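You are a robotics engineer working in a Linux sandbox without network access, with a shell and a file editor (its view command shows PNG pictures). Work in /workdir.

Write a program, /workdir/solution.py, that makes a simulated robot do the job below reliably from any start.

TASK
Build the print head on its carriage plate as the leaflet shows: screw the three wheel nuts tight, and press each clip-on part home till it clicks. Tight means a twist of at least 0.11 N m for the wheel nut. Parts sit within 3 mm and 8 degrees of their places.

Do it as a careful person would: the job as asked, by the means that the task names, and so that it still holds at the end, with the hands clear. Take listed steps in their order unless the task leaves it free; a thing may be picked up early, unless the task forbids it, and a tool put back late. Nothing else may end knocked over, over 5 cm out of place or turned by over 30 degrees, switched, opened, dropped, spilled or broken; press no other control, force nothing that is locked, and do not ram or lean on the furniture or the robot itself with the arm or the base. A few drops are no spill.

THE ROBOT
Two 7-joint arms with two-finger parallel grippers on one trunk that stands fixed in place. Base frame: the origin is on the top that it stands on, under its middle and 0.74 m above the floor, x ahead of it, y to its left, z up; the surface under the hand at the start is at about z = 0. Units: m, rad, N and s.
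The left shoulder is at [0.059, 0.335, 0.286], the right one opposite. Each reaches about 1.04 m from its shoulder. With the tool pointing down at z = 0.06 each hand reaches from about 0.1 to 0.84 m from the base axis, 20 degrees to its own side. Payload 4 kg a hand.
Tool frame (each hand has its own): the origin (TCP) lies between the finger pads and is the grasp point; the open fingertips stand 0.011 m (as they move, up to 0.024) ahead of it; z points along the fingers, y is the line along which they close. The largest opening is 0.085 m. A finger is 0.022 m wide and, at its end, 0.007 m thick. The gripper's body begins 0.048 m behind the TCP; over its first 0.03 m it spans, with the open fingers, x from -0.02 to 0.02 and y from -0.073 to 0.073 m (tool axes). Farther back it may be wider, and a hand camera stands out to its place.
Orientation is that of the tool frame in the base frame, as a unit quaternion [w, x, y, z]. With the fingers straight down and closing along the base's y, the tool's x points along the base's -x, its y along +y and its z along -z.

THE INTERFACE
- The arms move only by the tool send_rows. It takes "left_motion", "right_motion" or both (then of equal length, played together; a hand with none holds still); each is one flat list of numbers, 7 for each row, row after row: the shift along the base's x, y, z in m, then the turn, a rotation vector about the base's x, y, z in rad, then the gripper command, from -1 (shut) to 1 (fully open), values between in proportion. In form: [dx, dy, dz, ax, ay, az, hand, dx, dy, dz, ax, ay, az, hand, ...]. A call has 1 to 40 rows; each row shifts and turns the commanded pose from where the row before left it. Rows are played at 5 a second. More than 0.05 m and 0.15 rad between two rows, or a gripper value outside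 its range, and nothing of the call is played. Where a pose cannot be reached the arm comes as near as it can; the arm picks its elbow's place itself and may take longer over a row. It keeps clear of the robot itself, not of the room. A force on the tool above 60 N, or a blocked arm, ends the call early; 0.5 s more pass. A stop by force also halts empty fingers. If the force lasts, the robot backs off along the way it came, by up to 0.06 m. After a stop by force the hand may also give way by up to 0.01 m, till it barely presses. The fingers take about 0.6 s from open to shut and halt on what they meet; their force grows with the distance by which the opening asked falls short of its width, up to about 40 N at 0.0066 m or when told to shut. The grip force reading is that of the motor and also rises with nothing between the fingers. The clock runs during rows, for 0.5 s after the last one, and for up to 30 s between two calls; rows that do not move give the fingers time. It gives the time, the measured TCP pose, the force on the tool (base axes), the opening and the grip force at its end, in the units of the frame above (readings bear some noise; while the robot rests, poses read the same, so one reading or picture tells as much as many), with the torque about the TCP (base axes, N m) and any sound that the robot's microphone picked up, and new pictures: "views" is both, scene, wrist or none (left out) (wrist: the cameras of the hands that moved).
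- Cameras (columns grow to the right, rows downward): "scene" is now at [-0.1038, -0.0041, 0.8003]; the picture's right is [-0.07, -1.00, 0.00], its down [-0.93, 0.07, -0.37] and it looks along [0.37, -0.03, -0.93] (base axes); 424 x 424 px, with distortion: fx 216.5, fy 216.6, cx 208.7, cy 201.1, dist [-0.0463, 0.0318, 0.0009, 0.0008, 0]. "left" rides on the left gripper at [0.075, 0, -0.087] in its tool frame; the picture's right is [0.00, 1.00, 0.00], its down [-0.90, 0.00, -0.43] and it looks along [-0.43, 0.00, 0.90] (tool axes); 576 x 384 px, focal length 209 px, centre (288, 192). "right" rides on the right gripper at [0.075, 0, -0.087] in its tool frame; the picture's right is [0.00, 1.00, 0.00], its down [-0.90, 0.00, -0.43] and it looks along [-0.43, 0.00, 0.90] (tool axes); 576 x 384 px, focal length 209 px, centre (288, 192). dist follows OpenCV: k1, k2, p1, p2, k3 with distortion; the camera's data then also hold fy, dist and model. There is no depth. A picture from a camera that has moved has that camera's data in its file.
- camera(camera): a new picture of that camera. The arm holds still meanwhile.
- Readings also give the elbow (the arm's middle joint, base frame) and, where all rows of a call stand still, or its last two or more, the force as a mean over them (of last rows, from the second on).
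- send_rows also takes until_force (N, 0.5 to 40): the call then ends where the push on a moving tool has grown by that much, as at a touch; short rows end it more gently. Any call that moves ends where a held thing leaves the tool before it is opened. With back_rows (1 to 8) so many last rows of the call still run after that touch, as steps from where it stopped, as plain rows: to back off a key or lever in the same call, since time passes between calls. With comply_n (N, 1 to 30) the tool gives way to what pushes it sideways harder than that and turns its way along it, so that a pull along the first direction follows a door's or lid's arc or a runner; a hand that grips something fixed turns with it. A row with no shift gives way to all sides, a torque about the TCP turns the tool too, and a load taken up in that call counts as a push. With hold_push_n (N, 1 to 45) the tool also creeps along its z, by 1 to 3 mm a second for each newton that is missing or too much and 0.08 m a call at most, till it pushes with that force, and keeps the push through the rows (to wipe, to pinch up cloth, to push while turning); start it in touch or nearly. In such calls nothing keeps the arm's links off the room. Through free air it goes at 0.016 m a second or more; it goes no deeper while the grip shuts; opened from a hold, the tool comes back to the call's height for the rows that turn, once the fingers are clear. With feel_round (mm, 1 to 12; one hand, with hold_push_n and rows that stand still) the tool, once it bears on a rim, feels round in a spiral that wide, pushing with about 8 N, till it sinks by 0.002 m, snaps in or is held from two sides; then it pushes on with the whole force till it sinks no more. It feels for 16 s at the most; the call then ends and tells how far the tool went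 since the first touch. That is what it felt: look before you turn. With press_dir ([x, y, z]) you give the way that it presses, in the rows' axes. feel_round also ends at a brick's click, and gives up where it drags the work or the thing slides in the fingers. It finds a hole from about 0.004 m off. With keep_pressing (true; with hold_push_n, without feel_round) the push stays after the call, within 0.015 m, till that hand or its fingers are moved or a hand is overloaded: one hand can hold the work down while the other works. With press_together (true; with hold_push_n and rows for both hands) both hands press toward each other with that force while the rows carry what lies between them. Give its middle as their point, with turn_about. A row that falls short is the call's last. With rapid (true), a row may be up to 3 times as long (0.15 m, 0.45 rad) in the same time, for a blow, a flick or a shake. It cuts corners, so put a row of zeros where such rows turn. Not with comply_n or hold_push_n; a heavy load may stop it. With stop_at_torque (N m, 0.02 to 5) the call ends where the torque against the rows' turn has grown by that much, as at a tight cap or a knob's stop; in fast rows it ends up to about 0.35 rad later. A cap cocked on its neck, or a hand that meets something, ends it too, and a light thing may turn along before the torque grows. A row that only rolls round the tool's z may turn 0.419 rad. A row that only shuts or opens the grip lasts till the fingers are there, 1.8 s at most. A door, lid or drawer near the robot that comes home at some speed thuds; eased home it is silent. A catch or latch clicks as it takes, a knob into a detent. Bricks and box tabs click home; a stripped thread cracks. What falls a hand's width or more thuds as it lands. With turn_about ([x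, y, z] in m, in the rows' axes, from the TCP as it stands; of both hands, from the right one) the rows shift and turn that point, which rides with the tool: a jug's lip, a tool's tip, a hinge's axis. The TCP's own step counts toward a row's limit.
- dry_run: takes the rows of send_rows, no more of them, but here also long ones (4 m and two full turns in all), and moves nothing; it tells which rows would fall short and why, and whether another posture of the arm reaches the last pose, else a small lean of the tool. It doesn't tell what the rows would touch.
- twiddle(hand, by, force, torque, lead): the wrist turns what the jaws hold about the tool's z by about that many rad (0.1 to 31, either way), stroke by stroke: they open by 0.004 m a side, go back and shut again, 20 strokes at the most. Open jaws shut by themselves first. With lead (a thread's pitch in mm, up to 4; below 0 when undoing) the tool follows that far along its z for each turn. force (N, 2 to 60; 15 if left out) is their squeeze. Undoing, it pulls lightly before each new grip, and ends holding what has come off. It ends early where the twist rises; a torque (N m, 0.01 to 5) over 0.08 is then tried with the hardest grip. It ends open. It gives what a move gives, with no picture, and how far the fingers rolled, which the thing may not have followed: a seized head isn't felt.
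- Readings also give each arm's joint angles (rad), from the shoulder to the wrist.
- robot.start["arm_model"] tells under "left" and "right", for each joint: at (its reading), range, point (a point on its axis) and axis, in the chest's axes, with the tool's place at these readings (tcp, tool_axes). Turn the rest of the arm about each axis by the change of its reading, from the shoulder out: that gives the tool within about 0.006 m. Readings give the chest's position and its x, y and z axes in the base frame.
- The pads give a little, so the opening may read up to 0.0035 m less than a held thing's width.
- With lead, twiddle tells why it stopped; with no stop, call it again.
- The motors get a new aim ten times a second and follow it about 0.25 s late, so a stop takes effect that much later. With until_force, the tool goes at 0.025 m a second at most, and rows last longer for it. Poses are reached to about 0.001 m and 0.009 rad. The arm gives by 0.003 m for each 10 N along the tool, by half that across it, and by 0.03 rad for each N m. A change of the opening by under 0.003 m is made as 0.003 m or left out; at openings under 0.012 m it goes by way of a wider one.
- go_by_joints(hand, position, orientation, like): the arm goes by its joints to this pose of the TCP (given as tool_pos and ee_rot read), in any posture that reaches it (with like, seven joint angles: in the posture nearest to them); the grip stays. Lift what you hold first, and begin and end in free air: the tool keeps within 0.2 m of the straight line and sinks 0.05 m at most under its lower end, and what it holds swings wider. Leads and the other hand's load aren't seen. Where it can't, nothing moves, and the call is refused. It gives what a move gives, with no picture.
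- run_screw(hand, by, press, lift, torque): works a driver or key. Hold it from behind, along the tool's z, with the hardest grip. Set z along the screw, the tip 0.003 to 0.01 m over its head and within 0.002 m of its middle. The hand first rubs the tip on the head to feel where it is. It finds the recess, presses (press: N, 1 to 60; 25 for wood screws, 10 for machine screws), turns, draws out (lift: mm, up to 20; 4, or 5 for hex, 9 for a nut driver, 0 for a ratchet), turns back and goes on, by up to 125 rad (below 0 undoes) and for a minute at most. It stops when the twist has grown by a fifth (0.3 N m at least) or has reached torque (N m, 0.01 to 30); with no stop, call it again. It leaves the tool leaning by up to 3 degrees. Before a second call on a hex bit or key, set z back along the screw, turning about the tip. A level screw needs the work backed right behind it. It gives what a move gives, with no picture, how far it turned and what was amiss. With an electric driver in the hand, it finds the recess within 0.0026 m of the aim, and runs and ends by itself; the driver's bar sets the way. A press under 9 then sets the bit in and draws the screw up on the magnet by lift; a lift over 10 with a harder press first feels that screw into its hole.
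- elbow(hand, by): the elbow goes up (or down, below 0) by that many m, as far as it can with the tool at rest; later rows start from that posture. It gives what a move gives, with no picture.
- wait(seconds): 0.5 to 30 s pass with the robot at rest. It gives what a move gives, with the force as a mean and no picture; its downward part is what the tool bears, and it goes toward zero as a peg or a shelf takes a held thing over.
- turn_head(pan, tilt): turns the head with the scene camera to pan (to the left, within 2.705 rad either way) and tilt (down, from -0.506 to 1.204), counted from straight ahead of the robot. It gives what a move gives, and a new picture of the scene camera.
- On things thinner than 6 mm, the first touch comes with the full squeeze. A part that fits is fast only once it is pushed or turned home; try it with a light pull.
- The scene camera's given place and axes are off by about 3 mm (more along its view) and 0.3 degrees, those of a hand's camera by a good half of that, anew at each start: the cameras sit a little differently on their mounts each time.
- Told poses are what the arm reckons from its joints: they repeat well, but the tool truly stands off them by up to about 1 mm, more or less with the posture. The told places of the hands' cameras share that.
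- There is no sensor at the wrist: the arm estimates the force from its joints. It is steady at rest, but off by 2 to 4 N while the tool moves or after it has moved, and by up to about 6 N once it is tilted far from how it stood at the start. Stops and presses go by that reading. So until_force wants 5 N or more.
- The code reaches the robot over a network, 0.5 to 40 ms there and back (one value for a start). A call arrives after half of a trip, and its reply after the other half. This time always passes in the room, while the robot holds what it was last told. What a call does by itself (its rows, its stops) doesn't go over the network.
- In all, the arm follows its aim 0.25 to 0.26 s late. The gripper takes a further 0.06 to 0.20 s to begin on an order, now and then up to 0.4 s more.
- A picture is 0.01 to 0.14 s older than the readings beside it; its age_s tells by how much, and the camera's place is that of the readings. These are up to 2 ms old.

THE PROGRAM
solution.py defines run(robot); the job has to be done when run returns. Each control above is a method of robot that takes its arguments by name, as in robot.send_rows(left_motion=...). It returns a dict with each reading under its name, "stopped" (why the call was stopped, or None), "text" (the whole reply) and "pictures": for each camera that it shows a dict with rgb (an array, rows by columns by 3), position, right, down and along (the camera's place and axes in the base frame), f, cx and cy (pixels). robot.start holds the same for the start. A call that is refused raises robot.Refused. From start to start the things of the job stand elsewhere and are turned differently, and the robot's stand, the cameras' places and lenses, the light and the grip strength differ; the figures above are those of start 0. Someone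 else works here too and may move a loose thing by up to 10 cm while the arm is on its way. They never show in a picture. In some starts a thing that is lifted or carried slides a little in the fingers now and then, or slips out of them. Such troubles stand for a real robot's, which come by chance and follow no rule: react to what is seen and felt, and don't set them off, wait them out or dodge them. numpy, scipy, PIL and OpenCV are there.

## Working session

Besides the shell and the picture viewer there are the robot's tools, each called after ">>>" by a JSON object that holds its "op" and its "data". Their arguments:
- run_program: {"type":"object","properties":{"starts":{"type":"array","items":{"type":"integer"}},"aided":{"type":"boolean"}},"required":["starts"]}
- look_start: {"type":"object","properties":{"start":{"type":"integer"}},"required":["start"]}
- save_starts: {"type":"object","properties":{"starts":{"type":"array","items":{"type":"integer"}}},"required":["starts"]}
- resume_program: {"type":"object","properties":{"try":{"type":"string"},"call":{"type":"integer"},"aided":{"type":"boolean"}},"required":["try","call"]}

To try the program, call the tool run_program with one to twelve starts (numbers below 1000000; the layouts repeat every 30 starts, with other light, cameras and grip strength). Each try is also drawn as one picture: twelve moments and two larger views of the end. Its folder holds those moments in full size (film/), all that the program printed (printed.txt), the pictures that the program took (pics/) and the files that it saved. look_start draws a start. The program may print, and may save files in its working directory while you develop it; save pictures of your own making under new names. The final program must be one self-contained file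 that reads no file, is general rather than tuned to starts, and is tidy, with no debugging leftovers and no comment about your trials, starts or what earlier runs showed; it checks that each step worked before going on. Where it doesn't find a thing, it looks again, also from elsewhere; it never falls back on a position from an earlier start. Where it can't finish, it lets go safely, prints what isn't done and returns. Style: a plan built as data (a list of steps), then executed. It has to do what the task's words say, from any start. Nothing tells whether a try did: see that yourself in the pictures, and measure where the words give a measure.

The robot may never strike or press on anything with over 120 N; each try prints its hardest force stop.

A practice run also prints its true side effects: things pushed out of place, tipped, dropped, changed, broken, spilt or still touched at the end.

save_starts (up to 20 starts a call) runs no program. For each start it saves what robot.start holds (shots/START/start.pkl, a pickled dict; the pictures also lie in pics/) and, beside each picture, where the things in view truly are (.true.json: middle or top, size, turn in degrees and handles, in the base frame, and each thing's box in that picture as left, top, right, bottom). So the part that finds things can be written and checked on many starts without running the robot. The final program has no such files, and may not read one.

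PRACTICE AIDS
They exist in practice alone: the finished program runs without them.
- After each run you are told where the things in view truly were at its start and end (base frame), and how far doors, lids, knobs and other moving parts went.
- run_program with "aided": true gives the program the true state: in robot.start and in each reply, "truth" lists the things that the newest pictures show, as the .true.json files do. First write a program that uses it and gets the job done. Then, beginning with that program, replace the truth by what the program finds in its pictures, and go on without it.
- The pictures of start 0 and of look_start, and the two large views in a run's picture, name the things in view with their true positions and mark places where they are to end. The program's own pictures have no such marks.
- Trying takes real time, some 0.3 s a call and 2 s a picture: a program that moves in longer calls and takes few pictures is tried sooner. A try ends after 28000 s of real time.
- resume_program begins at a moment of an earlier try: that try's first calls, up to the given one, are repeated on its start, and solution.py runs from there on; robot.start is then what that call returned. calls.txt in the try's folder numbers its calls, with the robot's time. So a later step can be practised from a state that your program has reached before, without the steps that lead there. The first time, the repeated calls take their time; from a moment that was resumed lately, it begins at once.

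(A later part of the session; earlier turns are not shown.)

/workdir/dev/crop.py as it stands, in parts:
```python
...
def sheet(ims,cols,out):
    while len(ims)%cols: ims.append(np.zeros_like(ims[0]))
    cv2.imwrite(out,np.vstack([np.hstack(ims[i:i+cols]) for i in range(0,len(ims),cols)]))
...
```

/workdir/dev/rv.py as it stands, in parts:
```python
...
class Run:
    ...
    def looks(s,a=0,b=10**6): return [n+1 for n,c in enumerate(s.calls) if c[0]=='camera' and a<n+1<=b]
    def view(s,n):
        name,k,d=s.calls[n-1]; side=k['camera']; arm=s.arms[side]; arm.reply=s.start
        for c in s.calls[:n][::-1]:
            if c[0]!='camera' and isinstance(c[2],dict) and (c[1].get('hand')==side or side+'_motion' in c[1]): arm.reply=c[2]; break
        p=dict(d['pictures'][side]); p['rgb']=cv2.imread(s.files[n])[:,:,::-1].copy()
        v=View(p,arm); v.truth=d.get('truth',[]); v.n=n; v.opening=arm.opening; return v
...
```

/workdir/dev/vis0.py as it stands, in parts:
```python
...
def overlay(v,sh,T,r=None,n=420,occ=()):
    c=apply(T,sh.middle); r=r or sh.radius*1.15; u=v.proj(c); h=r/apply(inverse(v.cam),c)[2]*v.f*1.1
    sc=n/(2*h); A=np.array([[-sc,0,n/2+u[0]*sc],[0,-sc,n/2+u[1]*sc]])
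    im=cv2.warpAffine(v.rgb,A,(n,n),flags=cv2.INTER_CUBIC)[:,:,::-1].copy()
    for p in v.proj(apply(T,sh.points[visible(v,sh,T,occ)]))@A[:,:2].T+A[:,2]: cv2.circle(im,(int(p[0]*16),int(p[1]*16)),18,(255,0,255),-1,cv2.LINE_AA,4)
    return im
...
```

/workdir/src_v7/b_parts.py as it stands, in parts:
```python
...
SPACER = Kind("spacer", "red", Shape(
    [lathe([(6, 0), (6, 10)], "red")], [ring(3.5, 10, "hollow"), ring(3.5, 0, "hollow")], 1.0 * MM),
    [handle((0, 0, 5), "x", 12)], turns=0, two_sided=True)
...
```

```bash
cd /workdir && cat src/b_parts.py src/c_fit.py
```

```text
# ---------------------------------------------------------------- the parts, the board and the hand

# Where a part can be taken: the point between the pads, the axis they close along, the width there,
# and how far past the point the fingertips should reach.
Handle = namedtuple("Handle", "point axis width depth")


def handle(point, axis, width, depth=3):
    return Handle(MM * np.array(point, float), np.eye(3)["xyz".index(axis)], MM * width, MM * depth)


@dataclass(eq=False)
class Kind:
    name: str
    paint: str                  # the one to look for
    shape: Shape
    handles: list
    turns: int = 1              # how many turns about z leave it the same; 0 if it is round
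    two_sided: bool = False     # whether it is the same upside down
    twins: tuple = ()           # turned frames in which its outline is the same; only details tell them apart

    @cached_property
    def painted(self):
        return np.vstack([piece.corners for piece in self.shape.pieces if piece.paint == self.paint])

    @cached_property
    def spot(self):
        return (self.painted.min(0) + self.painted.max(0)) / 2


def rolled(axis, height, count):
    """The frames turned by equal steps about a level axis so many mm high."""
    return tuple(turned_about(np.eye(4), MM * height * UP, turn(2 * np.pi * k / count * np.eye(3)["xy".index(axis)]))
                 for k in range(1, count))


def both_sides(x0, x1, *rest):
    return [box(x0, x1, *rest), box(-x1, -x0, *rest)]


SPACER = Kind("spacer", "red", Shape(
    [lathe([(6, 0), (6, 10)], "red")], [ring(3.5, 10, "hollow"), ring(3.5, 0, "hollow")], 1.0 * MM),
    [handle((0, 0, 5), "x", 12)], turns=0, two_sided=True)
WHEEL = Kind("wheel", "black", Shape(
    [lathe([(9.5, 0), (12, 2.5), (12, 7.5), (9.5, 10)], "black")],
    [ring(radius, z, paint) for z in (0, 10) for radius, paint in ((8.3, "metal"), (2.9, "any"))]),
    [handle((0, 0, 5), "x", 24)], turns=0, two_sided=True)
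NUT = Kind("nut", "blue", Shape(
    [lathe([(10.3, 6), (10.3, 14)], "blue"), lathe([(6, 0), (6, 6)], "blue")],
    [ring(2.6, 14, "hollow"), ring(3.5, 0, "hollow")]),
    [handle((0, 0, 10), "x", 20.6, 4)], turns=0)
SADDLE = Kind("saddle", "green", Shape(
    [box(-13.5, 13.5, -30, 27, 0, 7, "green"), box(-18, 18, -30, -25.2, 0, 7, "green"),
     box(-18, 18, 12.2, 27, 0, 7, "green"), *both_sides(10, 13.5, -11.5, 10, 6, 12, "green"),
     *both_sides(6.7, 13.7, 17.1, 22.1, 6, 31.6, "green")]),
    [handle((0, -1, 6), "x", 27), handle((0, -1.5, 3.5), "y", 57), handle((0, -18, 3.5), "z", 7)])
HOT_END = Kind("hot end", "red", Shape(
    [lathe_y([(11, -11), (11, 13.1)], 11, "metal"), lathe_y([(7.9, 13.1), (7.9, 18.5)], 11, "metal"),
     lathe_y([(6, 18.5), (6, 24.6)], 11, "metal"), lathe_y([(7.9, 24.6), (7.9, 28.7)], 11, "metal"),
     box(-7.8, 7.8, -25.3, -14.8, 1, 17.7, "red"), lathe_y([(3.5, -25.3), (3.5, -28.5), (0.7, -31.2)], 11, "any")],
    ups=unit(np.array([(0, 0, 1), (3, 0, 1), (-3, 0, 1), (0, 1, 0), (0, -1, 0)]))),
    [handle((0, 1, 11), "x", 22), handle((0, -1.25, 11), "y", 59.9), handle((0, 1, 11), "z", 22)])
CLAMP = Kind("clamp", "orange", Shape(
    [box(-16.8, 16.8, -5.5, 5.5, 0, 11, "orange")], [oblong(14.3, 3.1, 0, "hollow")]),
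    [handle((0, 0, 5.5), "x", 33.6, 2.5), handle((0, 0, 5.5), "y", 11, 1), handle((0, 0, 5.5), "z", 11)],
    turns=2, twins=rolled("x", 5.5, 4))
SHROUD = Kind("shroud", "white", Shape(
    [*both_sides(14.2, 18.2, -18.2, 18.2, 0, 31, "white"), box(-18.2, 18.2, -18.2, 18.2, 31, 37.5, "white")],
    [oblong(16, 16, 37.5), ring(13, 35.5, "any")]),
    [handle((0, 0, 28), "x", 36.4, 5), handle((0, 0, 33), "y", 36.4)], turns=2)
FAN = Kind("fan", "black", Shape(
    [box(-15, 15, -15, 15, 0, 10, "black")], [ring(6.5, 10, "orange")]),
    [handle((0, 0, 7), "x", 30, 2.5), handle((0, 0, 5), "z", 10)], turns=4)
GUARD = Kind("guard", "yellow", Shape(
    [box(-17.8, 17.8, -17.8, 17.8, 0, 8.7, "yellow")]),
    [handle((0, 0, 5), "x", 35.6, 2.5), handle((0, 0, 4.35), "z", 8.7)], turns=4, twins=rolled("x", 4.35, 2))
# The rings of its grille (gap, bar, gap, bar) on the upper and on the lower face.
GRILLE = MM * np.array([[circle(radius, z) for radius in (5.5, 7.8, 10, 12.3)] for z in (8.5, 5.2)])
BLOWER = Kind("blower", "teal", Shape(
    [box(-15, 15, -15, 15, 0, 13, "black"),
     prism([(-13.5, -15), (8, -15), (-18.2, -32), (-23.8, -29.2)], 0, 9.6, "teal")], [ring(5.7, 13, "metal")]),
    [handle((12, 0, 6.5), "y", 30), handle((0, 0, 6.5), "x", 30), handle((0, 0, 6.5), "z", 13)])
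PROBE = Kind("probe", "purple", Shape(
    [box(-7, 7, -14, 14, 0, 15, "purple"), lathe_y([(5, -14), (5, -20), (3.1, -24)], 8, "white"),
     lathe_y([(0.8, -24), (0.8, -32)], 8, "any")], [oblong(4.3, 9.3, 0, "hollow")]),
    [handle((0, 0, 7.5), "x", 14, -1), handle((0, 0, 7.5), "z", 15), handle((0, -19, 8), "x", 10, 2)],
    twins=rolled("y", 7.5, 4))
BELT_GRIP = Kind("belt grip", "grey", Shape(
    [box(-9, 9, -7.5, 7.5, 0, 9, "grey"), box(-9, 9, -7.5, -1, 9, 15, "grey"), box(-9, 9, 1, 7.5, 9, 15, "grey")],
    [oblong(9, 1, 15, "any"), oblong(5.3, 4.3, 0, "hollow")]),
    [handle((0, 0, 6), "y", 15, 2), handle((0, 0, 6), "x", 18, 2), handle((0, 0, 7.5), "z", 15)], turns=2)

# The board's frame has its origin in the middle of the plate's top, which lies this high over the table.
PLATE_TOP = 0.013
PLATE_HALF = (71.5, 75.5)
STUDS = [(-35, 58), (35, 58), (0, 18)]
STUD_HEIGHT = 32.5
BOSSES = [(-56, 16, 4.75, 3.75), (56, 16, 4.75, 3.75), (-50, -40, 3.75, 8.75), (50, -40, 6.75, 8.75),
          (0, -34, 4.75, 13.75)]


def plate_shape():
    """Studs, bosses and those stretches of the plate's rim that its jig leaves free."""
    x, y = PLATE_HALF
    stretches = [[(a * x, b * 15, 0), (a * x, b * 55, 0)] for a in (1, -1) for b in (1, -1)]
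    stretches += [[(b * 15, a * y, 0), (b * 52, a * y, 0)] for a in (1, -1) for b in (1, -1)]
    pieces = [box(u - w, u + w, v - d, v + d, 0, 3, "black") for u, v, w, d in BOSSES]
    pieces += [lathe([(2.5, 0), (2.5, STUD_HEIGHT)], "metal", at) for at in STUDS]
    return Shape(pieces, [Mark(MM * np.array(line), UP) for line in stretches], 1.8 * MM)


PLATE = plate_shape()
BOARD = Shape([box(-360, 360, -110, 170, -13, -4, "wood"), box(-72, 72, -76, 76, -4, 0, "metal"),
               box(-360, 360, -110, -104, -4, 0, "wood"), box(-360, 360, 164, 170, -4, 0, "wood"),
               *both_sides(354, 360, -110, 170, -4, 0, "wood"), box(-351, -229, 155, 163, -4, 21, "wood"),
               box(-78, 78, -82, 82, -4, -0.5, "grey")], spacing=3 * MM)
LEAFLET_FOOT, LEAFLET_LEAN = 0.2, 0.53       # it stands behind the board and leans back


def fingertip(opening):
    """How far the fingertips stand ahead of the TCP; they swing on links."""
    return np.sqrt(0.05715 ** 2 - (opening / 2 - 0.0049) ** 2) - 0.032


WRIST = [lathe([(60, -370), (60, -250), (48, -85)], "hand"), box(30, 92, -17, 17, -122, -78, "hand")]


def hand_pieces(opening):
    tip, half = fingertip(opening) / MM, opening / 2 / MM
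    pieces = [box(-22, 22, -45, 45, -85, -48, "hand")]
    pad = [(7.5, 0), (11, 3.5), (11, 38), (-11, 38), (-11, 3.5), (-7.5, 0)]
    back = [(6.5, 6), (11, 6), (12.7, 10), (12.7, 40), (6.5, 40)]
    heel = [(6.5, 38), (16, 38), (35, 47), (42, 65), (6.5, 48)]
    knuckle = [(half - 1, tip - 40), (half + 12, tip - 39), (half + 40, tip - 65), (66, -70), (6, -62)]
    for side in (1, -1):
        corners = [[(x, half + y, tip - z) for x, z in pad for y in (0, 6.7)],
                   *([(x, half + y, tip - z) for x in (-8, 8) for y, z in link] for link in (back, heel)),
                   [(x, y, z) for x in (-19.5, 19.5) for y, z in knuckle]]
        pieces += [Piece(MM * np.multiply(points, (1, side, 1)), "hand") for points in corners]
    return pieces


@lru_cache(maxsize=None)
def hand_solid(millimetres, with_wrist=False):
    return Solid(hand_pieces(millimetres * MM) + WRIST * with_wrist)


# One of these bears each arm, and one the head.
COLUMN = Solid([lathe([(50, 0), (50, 330)], "robot"), lathe([(62, 0), (62, 12)], "robot")])


# ---------------------------------------------------------------- the plan: the leaflet's steps

# The seat is in mm on the plate. A part is lined up `hover` mm over it, and has found its way in once it is
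# under `entry` mm.
Step = namedtuple("Step", "action kind seat hover entry", defaults=[9, 2.2])

PLAN = [*(Step("lay", SPACER, (*stud, 0), hover=36, entry=29) for stud in STUDS),
        *(Step("lay", WHEEL, (*stud, 10), hover=26, entry=19) for stud in STUDS),
        *(Step("screw", NUT, (*stud, 20.5), hover=16, entry=8) for stud in STUDS),
        Step("clip", SADDLE, (0, -36.7, 0)),
        Step("lay", HOT_END, (0, -38.5, 7), hover=26),
        Step("clip", CLAMP, (0, -17.1, 27.4)),
        Step("clip", SHROUD, (0, -43, 0), hover=26),
        Step("clip", FAN, (0, -43, 34)),
        Step("clip", GUARD, (0, -43, 38.3)),
        Step("clip", BLOWER, (50, -40, 0)),
        Step("clip", PROBE, (-50, -40, 0)),
        Step("clip", BELT_GRIP, (-56, 16, 0)),
        Step("clip", BELT_GRIP, (56, 16, 0))]


def seat_of(step, board):
    return board @ pose(MM * np.array(step.seat))


# ---------------------------------------------------------------- laying shapes over pictures

Edges = namedtuple("Edges", "points found across weight")


class View:
    """One picture of a hand's camera, with what stood in the way when it was taken."""

    def __init__(self, picture, arm):
        self.arm, self.tool = arm, arm.tool
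        axes = np.array([picture["right"], picture["down"], picture["along"]]).T
        self.told = pose(picture["position"], Rotation.from_matrix(axes).as_matrix())
        self.focal, self.centre = picture["f"], np.array([picture["cx"], picture["cy"]]) - 0.5
        self.rgb = picture["rgb"]
        self.image = cv2.GaussianBlur(self.rgb.astype(np.float32), (0, 0), 0.6)
        self.size = np.array(self.rgb.shape[1::-1])
        self.blinds = [(hand_solid(round(arm.opening / MM)), self.tool)] + [(COLUMN, foot) for foot in arm.feet]

    @property
    def camera(self):
        return self.told @ self.arm.trim

    @cached_property
    def layers(self):
        return Layers(self)

    def project(self, points):
        local = apply(inverse(self.camera), points)
        return local[..., :2] / np.maximum(local[..., 2:], 0.005) * self.focal + self.centre

    def ray(self, pixels):
        flat = (np.asarray(pixels) - self.centre) / self.focal
        return np.concatenate([flat, np.ones_like(flat[..., :1])], axis=-1) @ self.camera[:3, :3].T

    def on_level(self, pixels, height):
        eye, ray = self.camera[:3, 3], self.ray(pixels)
        return eye + ray * ((height - eye[2]) / np.minimum(ray[..., 2], -1e-3))[..., None]

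    def sample(self, pixels, image=None):
        pixels = np.asarray(pixels, np.float32)
        return cv2.remap(self.image if image is None else image, pixels[..., 0], pixels[..., 1], cv2.INTER_LINEAR,
                         borderMode=cv2.BORDER_REPLICATE)

    def shows(self, points, others=()):
        """Which points are in the frame and hidden neither by the hand nor by the other solids."""
        pixels, eye = self.project(points), self.camera[:3, 3]
        shown = ((pixels > 4) & (pixels < self.size - 5)).all(1)
        for solid, frame in [*self.blinds, *others]:
            back = inverse(frame)
            local, source = apply(back, points), apply(back, eye)
            way = unit(source - local)
            near = shown & (norm(np.cross(solid.middle - local, way)) < solid.radius)
            if near.any():
                shown[near] = ~solid.hides(local[near], source, 0.6 * MM)
        return shown

    def outline(self, shape, frame, others=()):
        """Indices of the shape's edge points that show, and whether each lies on a silhouette."""
        eye = apply(inverse(frame), self.camera[:3, 3])
        way = unit(eye - shape.points)
        left, right = (shape.left * way).sum(1), (shape.right * way).sum(1)
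        silhouette = (left > 0) != (right > 0)
        chosen = np.flatnonzero(np.where(shape.rounded, silhouette, np.maximum(left, right) > 0.05))
        chosen = chosen[self.shows(apply(frame, shape.points[chosen]), others)]
        chosen = chosen[~shape.hides(shape.points[chosen], eye)]
        return chosen, silhouette[chosen]

    def edges(self, shape, frame, reach, others=()):
        """The picture's edges within so many pixels of the shape's."""
        chosen, silhouette = self.outline(shape, frame, others)
        if len(chosen) < 3:
            return Edges(np.zeros((0, 3)), np.zeros((0, 2)), np.zeros((0, 2)), np.zeros(0))
        points = shape.points[chosen]
        pixels = self.project(apply(frame, points))
        along = unit(self.project(apply(frame, points + 0.1 * MM * shape.along[chosen])) - pixels)
        across = along[:, ::-1] * [1, -1]
        steps = np.arange(-reach - 1, reach + 1.01, 0.5)
        lines = pixels[:, None] + steps[:, None] * across[:, None]
        profile = sum(self.sample(lines + aside * along[:, None]) for aside in (-0.8, 0, 0.8)) / 3
        slope = norm(profile[:, 2:] - profile[:, :-2])
        before, here, after = slope[:, :-2], slope[:, 1:-1], slope[:, 2:]
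        merit = np.minimum(here, 40 + 0.2 * here) * (here >= before) * (here > after)
        merit *= np.exp(-0.5 * (steps[2:-2] / (0.8 * reach)) ** 2)
        best = np.arange(len(chosen)), merit.argmax(1)
        bend = np.minimum(before[best] - 2 * here[best] + after[best], -1e-6)
        offset = steps[2:-2][best[1]] + 0.5 * np.clip(0.5 * (before[best] - after[best]) / bend, -0.5, 0.5)
        weight = np.clip((here[best] - 5) / 20, 0, 1) * (merit[best] > 0)
        weight *= np.minimum(shape.length[chosen] / (1.3 * MM), 1.5)

        # A crease that runs close beside another edge is blurred into it.
        apart = pixels[None] - pixels[:, None]
        sideways = np.abs((apart * across[:, None]).sum(2))
        beside = (np.abs((apart * along[:, None]).sum(2)) < 1.5) & (sideways > 0.5) & (np.abs(across @ across.T) > 0.8)
        weight *= np.where(silhouette, 1, np.clip((np.where(beside, sideways, 9).min(1) - 2.5) / 2, 0, 1))
        return Edges(points, pixels + offset[:, None] * across, across, weight)


def spread(shifts, turns):
    """Standard deviations of a pose, from mm and degrees along or about x, y and z."""
    return np.r_[MM * np.broadcast_to(shifts, 3), np.radians(np.broadcast_to(turns, 3))]


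def edge_equations(view, frame, edges, reach):
    """Weighted misses in pixels, and how a twist of the shape and one of the camera change them."""
    relative = inverse(view.camera) @ frame
    local = apply(relative, edges.points)
    flat = local[:, :2] / local[:, 2:]
    miss = ((flat * view.focal + view.centre - edges.found) * edges.across).sum(1)
    pull = np.c_[edges.across, -(edges.across * flat).sum(1)] * view.focal / local[:, 2:]
    own = pull @ relative[:3, :3]
    trust = np.sqrt(edges.weight / (1 + (miss / max(0.35, reach / 4)) ** 2)) / max(0.6, reach / 3)
    return (trust * miss, trust[:, None] * np.c_[own, np.cross(edges.points, own)],
            -trust[:, None] * np.c_[pull, np.cross(local, pull)])


def fit(views, shape, guess, doubt, reaches=(4, 3, 2, 1.5, 1.5), others=(), level=False):
    """The pose near the guess at which the shape's edges lie on those of the pictures.

    The doubt is along the shape's own axes or, with level, along the base's.
    """
    frame = guess
    axes = np.kron(np.eye(2), guess[:3, :3] if level else np.eye(3)) / doubt[:, None]
    for reach in reaches:
        found = [view.edges(shape, frame, reach, others) for view in views]
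        for _ in range(2):
            misses, slopes, _ = zip(*(edge_equations(view, frame, edges, reach) for view, edges in zip(views, found)))
            misses, slopes = np.concatenate([*misses, axes @ twist_between(guess, frame)]), np.vstack([*slopes, axes])
            frame = twisted(frame, -np.linalg.solve(slopes.T @ slopes, slopes.T @ misses))
    return frame


def agreement(views, shape, frame, others=()):
    """The share of the shape's edges that the pictures confirm, and how many edge points show."""
    hits = []
    for view in views:
        edges = view.edges(shape, frame, 2, others)
        miss = norm(view.project(apply(frame, edges.points)) - edges.found)
        hits.append(np.minimum(3 * edges.weight, 1) * np.exp(-0.5 * (miss / 0.6) ** 2))
    hits = np.concatenate(hits)
    return (hits.mean() if len(hits) else 0.0), len(hits)


def calibrate(views, guess, others=()):
    """Finds the plate, and with it how each hand's camera sits on its mount."""
    arms = list(dict.fromkeys(view.arm for view in views))
    doubts = np.concatenate([spread((20, 20, 0.01), (0.05, 0.05, 10))] + [spread(3, 0.4)] * len(arms))
    frame = guess
    for reach in (7, 5, 4, 3, 2, 2, 1.5, 1.5):
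        found = [view.edges(PLATE, frame, reach, others) for view in views]
        for _ in range(2):
            off = [twist_between(guess, frame)] + [twist_between(np.eye(4), arm.trim) for arm in arms]
            misses, slopes = [np.concatenate(off) / doubts], [np.diag(1 / doubts)]
            for view, edges in zip(views, found):
                miss, by_plate, by_camera = edge_equations(view, frame, edges, reach)
                misses.append(miss)
                slopes.append(np.hstack([by_plate] + [by_camera * (arm is view.arm) for arm in arms]))
            misses, slopes = np.concatenate(misses), np.vstack(slopes)
            step = -np.linalg.solve(slopes.T @ slopes, slopes.T @ misses).reshape(-1, 6)
            frame = twisted(frame, step[0])
            for arm, twist in zip(arms, step[1:]):
                arm.trim = twisted(arm.trim, twist)
    return frame
```

```bash
cd /workdir && cat src/f_grasp.py; cat dev/rv.py dev/r1.py
```

```text
# ---------------------------------------------------------------- choosing how to take a part

FIXTURES = np.vstack([BOARD.cloud[BOARD.cloud[:, 2] > -3.5 * MM], PLATE.cloud])
ROBOT_SKIN = MM * np.vstack([circle(58 if z < 180 else 85, z) for z in range(0, 400, 12)])
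QUARTER_TURN = 12       # the cost of each one that a part still lacks to be upright
LEANS = np.radians(np.arange(-60, 61, 7.5))
# Ways to vary a grip, with their costs: along the pads, deeper, and by how much wider the fingers come down.
VARIANTS = sorted(((slide / 7) ** 2 + cost + (wider < 12), MM * slide, MM * deeper, MM * wider)
                  for slide in (0, 4, -4, 7.5, -7.5, 11, -11) for wider in (12, 6)
                  for deeper, cost in ((0, 0), (3, 0.6), (-1.2, 0.5), (-2.5, 1.5)))


def side_up(frame):
    return int(np.argmax(np.dot(SIDES, frame[2, :3])))


def stands(kind, up):
    """Whether the part stays lying with that side up."""
    corners = kind.shape.corners - kind.shape.cloud.mean(0)
    heights = corners @ up
    feet = corners[heights < heights.min() + 1.2 * MM]
    return not kind.turns or all((feet @ side).max() > -0.15 * heights.min() for side in SIDES if side @ up == 0)


@lru_cache(maxsize=None)
def turns_to_upright(kind):
    """For each side that may be up, how many quarter turns about its handles set the part upright."""
    axes = [handle.axis for handle in kind.handles] + [SIDES[2]] * (kind.turns in (0, 4))
    counts = np.array([0 if up[2] > 0 or up[2] and kind.two_sided else 9 for up in SIDES])
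    for _, start, end in product(range(3), range(6), range(6)):
        if any(abs(axis @ np.cross(SIDES[start], SIDES[end])) > 0.5 for axis in axes) and (
                counts[end] == 0 or stands(kind, SIDES[end])):
            counts[start] = min(counts[start], counts[end] + 1)
    return counts


@dataclass
class Grasp:
    arm: Arm
    part: Part
    handle: Handle
    tool: np.ndarray
    hold: np.ndarray            # the part's frame in the tool's
    opening: float
    lying: np.ndarray           # how it will lie when it is set down; None if it goes straight to its seat
    cost: float

    @property
    def direct(self):
        return self.lying is None


class Surroundings:
    """What a hand has to keep clear of."""

    def __init__(self, board, arms, parts):
        self.board, self.arms = board, arms
        self.cloud = np.vstack([apply(board, FIXTURES), *(apply(part.frame, part.kind.shape.cloud) for part in parts),
                                *(apply(foot, ROBOT_SKIN) for foot in arms[0].feet)])

    def room(self, tool, openings):
        """The least gap around the hand at these openings, or some gap below zero. Heights are known best, so the
        ground counts as farther."""
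        hands = [hand_solid(round(opening / MM), True) for opening in openings]
        for sparseness in (37, 7, 1):
            local = apply(inverse(tool), self.cloud[::sparseness])
            local = local[(np.abs(local[:, :2]) < 0.11).all(1) & (local[:, 2] < 0.04)]
            gap = min(hand.gaps(local).min(initial=1) for hand in hands)
            if gap < 0:
                return gap
        corners = apply(tool, np.vstack([hand.corners for hand in hands]))
        return min(gap, (corners[:, 2] - ground(self.board, corners)).min() * 3,
                   -behind_leaflet(self.board, corners).max() - 2 * MM,
                   0.56 - np.abs(apply(inverse(self.board), corners)[:, 0]).max())

    def strain(self, arm, tool):
        """How awkward the pose is for the arm; infinite if it is out of reach or too near the rest of the robot."""
        joints = arm.chain.solve(tool)
        if joints is None:
            return np.inf
        _, points, _ = arm.chain.forward(joints)
        limb = np.vstack([np.linspace(points[3], points[5], 8), np.linspace(points[5], tool[:3, 3], 4)[1:3]])[:, :2]
        other, = (other for other in self.arms if other is not arm)
        posts = [(arm.feet[-1][:2, 3], 0.105), (other.chain.shoulder[:2], 0.15), (other.park[:2, 3], 0.18)]
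        gap = min(norm(limb - post).min() - keep for post, keep in posts)
        if gap < 0:
            return np.inf
        behind = limb[:, 0].min() < 0.03        # the way there leads close past the head's column
        return 60 * max(0, 0.04 - gap) + 6 * max(0, 0.35 - joints[5]) + 6 * max(0, abs(joints[6]) - 2.7) + 6 * behind


def roll_of(arm, tool):
    """About how far the arm's last joint is turned from its middle."""
    across = tool[:3, 1]
    return wrap(np.arctan2(across[1], across[0]) + np.pi / 2 - arm.chain.bearing(tool))


def fall_of(kind, lying, hold, opening):
    """From how high a held part has to be let go, lying like that, for the hand to keep off the ground."""
    hand = apply(lying @ inverse(hold), hand_solid(round(opening / MM), True).corners)
    return max(0, apply(lying, kind.shape.corners)[:, 2].min() + MM - hand[:, 2].min())


# A way to bring the fingers round a part: the frame that the part has once they are shut, the tool with its
# TCP at the handle, and how the part will lie when it is set down (None if it goes straight to its seat).
Approach = namedtuple("Approach", "cost handle frame tool lying")


def equivalents(part):
    count = part.kind.turns or 24
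    return [part.frame @ spin(z=2 * np.pi * k / count) for k in range(count)]


def direct_approaches(part):
    handle = part.kind.handles[0]
    if part.frame[2, 2] > np.cos(np.radians(2.5)):
        for frame, across in product(equivalents(part), (handle.axis, -handle.axis)):
            yield Approach(0, handle, frame, frame @ pose(handle.point, np.c_[np.cross(UP, across), across, -UP]), None)


def other_approaches(part, board):
    """Those that only move the part, or turn it a quarter turn nearer to upright. The fingers may come a little
    askew and square it up as they shut."""
    kind, counts = part.kind, turns_to_upright(part.kind)
    askew = (0, 0.28, -0.28) if kind.turns else (0,)
    for frame, (index, handle), side, yaw in product(equivalents(part), enumerate(kind.handles), (1, -1), askew):
        frame = turned_about(frame, apply(frame, handle.point), turn(yaw * UP))
        across = side * frame[:3, :3] @ handle.axis
        twice = side < 0 and kind.turns != 1 and not handle.axis[2]
        if twice or abs(across[2]) > (0.6 if kind.turns or frame[2, 2] > 0.7 else 0.135):
            continue
        ahead = unit(across[2] * across - UP)
        tool = pose(apply(frame, handle.point), np.c_[np.cross(across, ahead), across, ahead])
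        for quarters in (0, 1, -1):
            turned = pose(rotation=turn(quarters * np.pi / 2 * across)) @ frame
            left = counts[side_up(turned)]
            if quarters == 0 or left < counts[side_up(frame)] and (left == 0 or stands(kind, SIDES[side_up(turned)])):
                lying = laid_level(kind.shape, turned, board)
                for lean in LEANS[np.abs(LEANS + quarters * np.pi / 2) < 1.05]:
                    cost = QUARTER_TURN * left + index + 2 * abs(lean) + 10 * abs(yaw) + 8 * across[2] ** 2
                    yield Approach(cost, handle, frame, tool @ spin(y=lean), lying)


def cheapest_grasp(part, approaches, seat, around, failures, limit):
    """The cheapest grasp from these approaches that is clear of everything and costs less than the limit, or None."""
    shape, options, best = part.kind.shape, [], None
    for arm in around.arms:
        present, idle = roll_of(arm, arm.aim), arm.is_parked
        for approach in approaches:
            tool, roll = approach.tool, roll_of(arm, approach.tool)
            seated = 0 if seat is None else roll_of(arm, seat @ inverse(approach.frame) @ tool)
            cost = approach.cost + 0.25 * (abs(roll - seated) + abs(roll - present)) + 0.3 * abs(seated)
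            cost += 10 * max(0, -arm.sign * tool[1, 3]) + 0.7 * idle
            cost += sum(3 for other, failed in failures if other is arm and norm(failed[:3, 3] - tool[:3, 3]) < 0.04
                        and np.trace(failed[:3, :3].T @ tool[:3, :3]) > 2.88)
            options.append((cost, arm, approach))

    for cost, arm, (_, handle, frame, tool, lying) in sorted(options, key=lambda option: option[0]):
        middle = tool @ shift(z=handle.depth - fingertip(handle.width))
        for stop in [middle, arm.freed(middle)] + ([] if seat is None else [seat @ inverse(frame) @ middle]):
            cost += around.strain(arm, stop) if cost < limit else 0
        for extra, slide, deeper, wider in VARIANTS:
            if cost + extra >= limit:
                break
            tool, openings = middle @ shift(x=slide, z=deeper), (handle.width + wider, handle.width + 2 * MM)
            hold = inverse(tool) @ frame
            fall = 0 if lying is None else fall_of(part.kind, lying, hold, handle.width)
            gaps = (hand_solid(round(opening / MM), True).gaps(apply(inverse(tool) @ there, shape.cloud)).min()
                    for opening, there in zip(openings, (part.frame, frame)))
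            if fall > 7 * MM or abs(slide) > 8 * MM and not part.kind.turns or any(gap < 0.3 * MM for gap in gaps):
                continue
            room = around.room(tool, openings)
            total = cost + extra + max(0, 4 - room / MM) + 0.4 * fall / MM
            if room > MM and total < limit and (seat is None or around.room(seat @ inverse(hold), openings) > 0.5 * MM):
                best, limit = Grasp(arm, part, handle, tool, hold, openings[0], lying, total), total
    return best


def best_grasp(part, seat, around, failures, detour):
    """The best way to take the part straight to the seat or, at the extra cost of a detour, to set it down where
    it lies better; None if there is neither."""
    approaches = [] if seat is None else list(direct_approaches(part))
    direct = cheapest_grasp(part, approaches, seat, around, failures, np.inf)
    if direct and direct.cost <= detour:
        return direct
    others = [approach._replace(cost=approach.cost + detour) for approach in other_approaches(part, around.board)]
    return cheapest_grasp(part, others, None, around, failures, direct.cost if direct else np.inf) or direct


def easy_to_right(part, around):
    lacking = turns_to_upright(part.kind)[side_up(part.frame)]
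    return lacking == 0 or bool(cheapest_grasp(part, list(other_approaches(part, around.board)), None, around, [],
                                               QUARTER_TURN * lacking - 4))


def landing(grasp, around):
    """The tool's pose for setting the held part down on a free spot of the board, or None."""
    arm, kind, options = grasp.arm, grasp.part.kind, []
    spots = apply(around.board, [(x, y, 0) for x in np.arange(-0.3, 0.31, 0.02) for y in np.arange(-0.06, 0.13, 0.02)])
    low = around.cloud[around.cloud[:, 2] < 0.06][::2, :2]
    free = np.array([norm(low - spot[:2]).min() for spot in spots]) - kind.shape.radius
    costs = 150 * np.maximum(0, 0.04 - free) + 20 * np.abs(norm(spots[:, :2] - arm.chain.shoulder[:2]) - 0.39)
    costs += 10 * np.maximum(0, 0.1 - arm.sign * spots[:, 1])
    lying = grasp.tool @ grasp.hold if grasp.direct else grasp.lying
    fall = fall_of(kind, lying, grasp.hold, grasp.handle.width)
    for index, yaw in product(np.argsort(costs)[:10], np.radians(range(0, 360, 20))):
        frame = pose(spots[index], turn(yaw * UP) @ lying[:3, :3]) @ pose(-kind.shape.middle)
        frame = laid_level(kind.shape, frame, around.board)
        tool = shift(z=fall) @ frame @ inverse(grasp.hold)
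        options.append((costs[index] + 0.4 * abs(roll_of(arm, tool) - roll_of(arm, arm.aim)), frame, tool))
    best, least = None, np.inf
    for cost, frame, tool in sorted(options, key=lambda option: option[0]):
        if cost < least and around.room(shift(z=3 * MM) @ tool, [grasp.opening]) > 4 * MM:
            cost += around.strain(arm, tool) + around.strain(arm, arm.freed(tool))
            cost += 5 * (cost < least and not easy_to_right(Part(kind, frame, 1.0), around))
            best, least = (tool, cost) if cost < least else (best, least)
    return best


def viewpoints(arm, frame, point, distance, around):
    """Poses from which the arm's camera sees the point aslant, from as many of the frame's sides as it can.

    Where the hand can't stand upright, it leans or draws back."""
    axis = frame[:3, np.abs(frame[2, :3]).argmin()]
    tangent, found = unit(np.cross(UP, point - arm.chain.shoulder)), []
    tilts = [0 * tangent] + [lean * turn(np.radians(bearing) * UP) @ tangent
                             for lean in (0.3, 0.6, 0.85) for bearing in (0, 45, -45, 90, -90, 180)]
    for yaw in np.arctan2(axis[1], axis[0]) + np.pi / 2 * np.arange(4):
        for back, tilt, aside in product((0, 0.08), tilts, (0, 0.4, -0.4)):
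            facing = pose(point, turn(tilt) @ turn((yaw + aside) * UP)) @ DOWN
            tool = arm.freed(facing @ shift(x=0.025, z=-distance - back))
            if around.strain(arm, tool) < 2 and around.room(tool, [WIDEST]) > 0.01:
                found.append(tool)
                break
    found.sort(key=lambda tool: roll_of(arm, tool))
    return found if roll_of(arm, arm.aim) < 0 else found[::-1]
"""Views from a logged run: R=Run(dir); R.view(n) with n = 1-based call number."""
exec(open('/workdir/dev/off.py').read())
import re
class Run:
    def __init__(s,d):
        s.d=d if d.startswith('/') else '/workdir/runs/'+d
        s.start,s.calls=pickle.load(open(s.d+'/calls.pkl','rb')); s.log=open(s.d+'/log.txt').read().split('\n')
        s.files=dict(zip(s.looks(),sorted([f for f in glob.glob(s.d+'/pics/*.png') if not os.path.basename(f).startswith('000')],key=lambda f:int(os.path.basename(f).split('_')[0]))))
        class Rb: start=s.start; Refused=Exception
        s.arms={k:Arm(Rb,k) for k in('left','right')}
        for l in s.log:
            m=re.search(r'board (\w+) \[(.*?)\] trim \[(.*?)\]',l)
            if m:
                f=lambda t:(lambda v:pose(v[:3]*MM,turn(np.radians(v[3:]))))(np.array(t.split(),float))
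                a=s.arms[m[1]]; a.board=f(m[2]); a.trim=f(m[3])
        for k,a in s.arms.items():
            ns=[n for n in s.looks() if s.calls[n-1][1]['camera']==k][:5]
            a.table_colour=table_colour([s.view(n) for n in ns])
    def looks(s,a=0,b=10**6): return [n+1 for n,c in enumerate(s.calls) if c[0]=='camera' and a<n+1<=b]
    def view(s,n):
        name,k,d=s.calls[n-1]; side=k['camera']; arm=s.arms[side]; arm.reply=s.start
        for c in s.calls[:n][::-1]:
            if c[0]!='camera' and isinstance(c[2],dict) and (c[1].get('hand')==side or side+'_motion' in c[1]): arm.reply=c[2]; break
        p=dict(d['pictures'][side]); p['rgb']=cv2.imread(s.files[n])[:,:,::-1].copy()
        v=View(p,arm); v.truth=d.get('truth',[]); v.n=n; v.opening=arm.opening; return v
    def lines(s,pat): return [(int(l[1:].split()[0]),l) for l in s.log if re.search(pat,l)]
exec(open('/workdir/dev/rv.py').read())
# usage: r1.py RUN n:x,y,z,r ...
R=Run(sys.argv[1]); ims=[]
for a in sys.argv[2:]:
    if ':' not in a and '_' in a: R=Run(a); continue
    n,c=a.split(':'); c=np.array(c.split(','),float)*MM
    ims.append(overlay(R.view(int(n)),[(SPACER.shape,np.eye(4))],c=c[:3],r=c[3],n=400,dots=False))
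sheet(ims,4)
```

```bash
cd /workdir && export OPENBLAS_NUM_THREADS=1; awk -F'[][ ]' '$2>=383 && $2<=495' runs/026_start114/log.txt | cut -c1-220 | head -150; cat dev/off.py | head -60
```

```text
[383 1189s c65] looked around 4
[383 1189s c66] examined guard [ 321.04 -259.51   13.2 ] up [-0. -0.  1.] score 0.92 moved 0.7 | truth off [ 0.04 -0.51 -0.8 ] yaw 0 tilt 0
[383 1189s c66] take right direct cost 1.7 lean 0 slide 0.0 depth 2.5 w 36 open 48
[385 1195s c66]   lower True [-0.34 -0.4  -0.63] turn [ 0.15  0.18 -0.1 ]
[386 1195s c66]   take look 0.73 area 3486
[388 1197s c66]   hold [0.03 0.08 0.  ] y 0.08 agree 0.80/110 like 0.71
[389 1198s c66]   width 0.0357 joints [-0.13  0.35 -0.48  2.35  0.33  0.5   1.06]
[391 1202s c66]   hold [0.94 0.41 0.01] y 0.49 agree 0.59/128 like 0.42
[391 1202s c66]   seat [-0.35 -0.67 -0.    0.   -0.    0.01]
[393 1204s c66]   touch rel [-0.    0.11  7.65] F [-0.1  0.3  0.2] clicks 3 w 0.0357
[395 1206s c66]   press 25 peak 21.9 rel [-0.3   0.51  6.75] F [-0.4  0.   1. ] clicks 3 w 0.0357
[397 1208s c66]   touch rel [-0.8   0.41  2.85] F [ 0.2 -0.1  0.3] clicks 3 w 0.0357
[399 1210s c66]   press 25 peak 20.4 rel [-0.7   0.31  2.85] F [-0.1  1.   0. ] clicks 3 w 0.0357
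[401 1212s c66]   touch rel [ 1.1  -0.09  7.45] F [ 0.1 -1.9 -0.8] clicks 3 w 0.0357
[403 1214s c66]   press 25 peak 12.5 rel [0.1  0.61 3.65] F [ 0. -2. -1.] clicks 3 w 0.0357
[405 1216s c66]   touch rel [1.1  1.51 7.55] F [ 0.8  0.5 -0.2] clicks 3 w 0.0357
[407 1218s c66]   press 25 peak 8.8 rel [-0.    1.31  3.25] F [ 1.  -0.2  0.3] clicks 3 w 0.0357
[409 1220s c66]   touch rel [-0.1  -1.59  8.35] F [ 0.5 -0.3 -0.8] clicks 3 w 0.0357
[411 1222s c66]   press 25 peak 16.9 rel [-0.1  -1.59  7.15] F [ 0.8 -1.3  1. ] clicks 3 w 0.0357
[413 1224s c66]   touch rel [-1.    0.21  7.85] F [ 1.2  0.1 -1. ] clicks 3 w 0.0357
[415 1226s c66]   press 25 peak 8.6 rel [-0.8   0.31  2.75] F [ 3.6 -0.5  0.6] clicks 3 w 0.0357
[417 1229s c66]   touch rel [ 1.5  -0.09  3.85] F [-0.1 -0.1  0.5] clicks 3 w 0.0357
[419 1231s c66]   press 25 peak 19.0 rel [ 1.5  -0.09  2.75] F [-0.2  0.5 -0.2] clicks 3 w 0.0357
[421 1233s c66]   touch rel [-2.3  -0.29  8.25] F [ 0.1 -1.3  0.6] clicks 3 w 0.0357
[423 1235s c66]   press 25 peak 19.3 rel [-2.2  -0.09  7.55] F [-0.1 -0.8  0.3] clicks 3 w 0.0357
[425 1237s c66]   touch rel [3.1  0.21 2.85] F [-0.5 -1.3  0.4] clicks 3 w 0.0357
[427 1240s c66]   press 25 peak 20.3 rel [3.   0.31 2.25] F [-0.1 -0.9 -0.4] clicks 3 w 0.0357
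[428 1241s c66] !! no mount guard
[428 1241s c66] set down
[430 1247s c67]   lower True [ 0.32 -0.12  2.04] turn [ 0.06 -0.25  0.13]
[432 1250s c67]   at guard [ 400.04 -154.34   13.35] up [0. 0. 1.] score 0.30
[440 1265s c67] looked around 4
[440 1265s c68] examined guard [ 400.81 -155.4    13.17] up [ 0. -0.  1.] score 0.91 moved 1.3 | truth off [-0.19 -0.4  -0.83] yaw 0 tilt 0
[440 1265s c68] take right direct cost 0.7 lean 0 slide -0.0 depth 2.5 w 36 open 48
[442 1272s c68]   lower True [ 1.09  1.   -0.39] turn [-0.1  -0.05  0.04]
[443 1272s c68]   take look 0.60 area 3473
[445 1273s c68]   hold [-0.   -0.21  0.01] y -0.21 agree 0.71/111 like 0.55
[446 1274s c68]   width 0.0357 joints [ 0.89  0.53  0.57  2.03 -0.44  0.7  -2.03]
[447 1279s c68]    ~ send_rows stopped in row 22 (right hand): the held thing left the tool; the commanded pose is now the measured one
[447 1279s c68]   !travel off right [273.24   4.18  88.92] [ 5.16 -5.58  8.98] [ 0.03 -0.23  3.96] [ 1.01  0.5   0.04  1.98 -0.04  0.66 -1.01]
[449 1281s c68] look_for guard
[450 1281s c68]   now ['guard [301.89 -82.91   8.67] up [0.14 0.08 0.99] score 0.60 PROPPED']
[450 1281s c68] !! the guard has slipped out of the fingers
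[458 1320s c91] looked around 4
[458 1320s c96] examined guard [303.64 -80.26  14.26] up [0.17 0.07 0.98] score 0.75 moved 6.4 | truth off [ 1.64 -0.26 -4.74] yaw 1 tilt 161
[458 1320s c98] take right DETOUR up->[-0.  0.  1.] cost 11.1 lean 0 slide 0.0 depth 1.3 w 36 open 48
[461 1340s c98]   lower True [ 0.42 -0.94 -0.62] turn [-0.16 -0.24  0.06]
[462 1340s c98]   take look 0.37 area 3184
[464 1343s c98]   width 0.036 joints [ 0.56  0.41 -0.21  2.13  0.02  0.58 -0.22]
[464 1343s c98] set down
[466 1348s c98]   lower True [ 0.27 -0.19 -0.16] turn [0.04 0.13 0.  ]
[468 1350s c98]   at guard [ 399.97 -154.33   13.35] up [ 0. -0.  1.] score 0.30
[476 1367s c98] looked around 4
[476 1367s c99] examined guard [ 398.9  -154.93   13.27] up [ 0.  0. -1.] score 0.85 moved 1.2 | truth off [-0.1  -0.93 -0.73] yaw 0 tilt 180
[476 1367s c99] take right DETOUR up->[ 0. -1. -0.] cost 25.9 lean 30 slide 7.5 depth 2.5 w 36 open 48
[478 1376s c99]   lower True [ 0.14  0.23 -0.11] turn [-0.1  -0.1   0.01]
[479 1376s c99]   take look 0.66 area 2699
[481 1378s c99]   width 0.0357 joints [ 0.62  0.69 -0.3   1.81  0.66  1.12  0.46]
[481 1378s c99] set down
[483 1390s c100]   lower True [0.49 0.86 1.21] turn [-0.08  0.03 -0.05]
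[485 1392s c100]   at guard [ 420.24 -173.16   26.8 ] up [-0. -1. -0.] score 0.30
[493 1407s c100] looked around 4
[493 1407s c101] examined guard [ 420.39 -173.07   26.62] up [0. 1. 0.] score 0.71 moved 0.3 | truth off [ 0.39 -1.07 -0.38] yaw 7 tilt 90
[493 1407s c101] take right DETOUR up->[ 0. -0.  1.] cost 16.6 lean 45 slide -4.0 depth 2.5 w 36 open 48
[495 1415s c101]   lower True [ 0.47  0.81 -0.37] turn [-0.06 -0.2   0.06]
import glob,pickle,time,sys,os
for f in sorted(glob.glob('/workdir/src/*.py')): exec(open(f).read())
np.set_printoptions(precision=2,suppress=True,linewidth=170)
class FakeArm(Arm):
    def __init__(s,side): s.side=side; s.trim=np.eye(4); s.feet=[shift(0.06,0.33),shift(0.06,-0.33)]
ARMS={s:FakeArm(s) for s in('left','right')}
def LV(f,arms=ARMS):
    d=pickle.load(open(f,'rb')); a=arms[d['side']]; a.reply=d['reply']; v=View(d['reply']['pictures'][d['side']],a); v.d=d; v.truth=d['reply'].get('truth',[]); return v
def show(T): return np.r_[T[:3,3]/MM,np.degrees(turn_of(T))]
def overlay(v,items,c=None,r=None,n=420,occ=(),dots=True):
    sh,T=items[0]
    c=apply(T,sh.middle) if c is None else c; r=r or sh.radius*1.15; u=v.project(c); h=r/apply(inverse(v.camera),c)[2]*v.focal*1.1
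    sc=n/(2*h); A=np.array([[sc,0,n/2-u[0]*sc],[0,sc,n/2-u[1]*sc]])
    im=cv2.warpAffine(v.rgb,A,(n,n),flags=cv2.INTER_CUBIC)[:,:,::-1].copy()
    for k,(sh,T) in enumerate(items if dots else []):
        for p in v.project(apply(T,sh.points[v.outline(sh,T,list(occ)+items[:k]+items[k+1:])[0]]))@A[:,:2].T+A[:,2]: cv2.circle(im,(int(p[0]*16),int(p[1]*16)),16,(255,0,255),-1,cv2.LINE_AA,4)
    return im
def sheet(ims,cols,out='v.png'):
    ims=list(ims)
    while len(ims)%cols: ims.append(np.zeros_like(ims[0]))
    cv2.imwrite(out,np.vstack([np.hstack(ims[i:i+cols]) for i in range(0,len(ims),cols)]))
import json
NAMES={'spacer':'wheel spacer','wheel':'carriage wheel','nut':'wheel nut','saddle':'hot end saddle','hot end':'hot end','clamp':'hot end clamp','shroud':'fan shroud','fan':'hot end fan','guard':'fan guard','blower':'part blower','probe':'bed probe','belt grip':'belt grip'}
ALL=[SPACER,WHEEL,NUT,SADDLE,HOT_END,CLAMP,SHROUD,FAN,GUARD,BLOWER,PROBE,BELT_GRIP]
BYNAME={NAMES[k.name]:k for k in ALL}
S12=[0,3,7,10,14,15,17,19,23,27,28,29]
def tpose(kind,t): return pose(t['centre'])@spin(z=np.radians(t['yaw']))@pose(-kind.shape.middle)
def survey(s,pat='*_s[0-9].pkl'): return [LV(f) for f in sorted(glob.glob(f'/workdir/runs/012_start{s}/'+pat))]
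def truths(V):
    T=[]
    for v in V:
        for t in v.truth:
            if not any(u['name']==t['name'] and norm(np.array(t['centre'])-u['centre'])<0.003 for u in T): T.append(t)
    return T
def load(s,pat='*.pkl'):
    V=survey(s,pat)
    for side,a in ARMS.items():
        a.trim=np.eye(4); a.table_colour=table_colour([v for v in V if v.arm is a][:5])
    class J: pass
    js=[]
    for f in glob.glob(f'/workdir/shots/{s%30}/pics/*.true.json'): j=J(); j.truth=json.load(open(f))['things']; js.append(j)
    T=truths(V+js)
    if not any(t['name']=='carriage plate' for t in T): T.append(dict(name='carriage plate',centre=[0,0,0]))
    return V,T
def loadrun(R):
    fs=sorted(glob.glob(R+'/*.pkl')); V=[LV(f) for f in fs]
    for v,f in zip(V,fs): v.tag=os.path.basename(f)[4:-4]
    P={}
    for side,a in ARMS.items():
        a.trim=np.eye(4); a.table_colour=table_colour([v for v in V if v.arm is a][:4])
        W=[v for v in V if v.arm is a and v.tag=='plate']; P[side]=calibrate(W,shift(0.318,0.005,PLATE_TOP)@spin(z=-np.pi/2))
    return V,P
KEY={k.name.replace(' ',''):k for k in ALL}
```

```bash
cd /workdir && export OPENBLAS_NUM_THREADS=1; cat > dev/q9.py <<'EOF'
exec(open('/workdir/dev/rv.py').read())
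R=Run('026_start114'); ims=[]
for a,b in ((485,493),(519,527),(553,561)):
    for n in R.looks(a,b):
        v=R.view(n); ims.append(overlay(v,[(SPACER.shape,np.eye(4))],c=np.array([.4204,-.174,.0266]),r=0.03,n=330,dots=False))
sheet(ims,4)
EOF
python3 dev/q9.py
```

```text
(no output)
```

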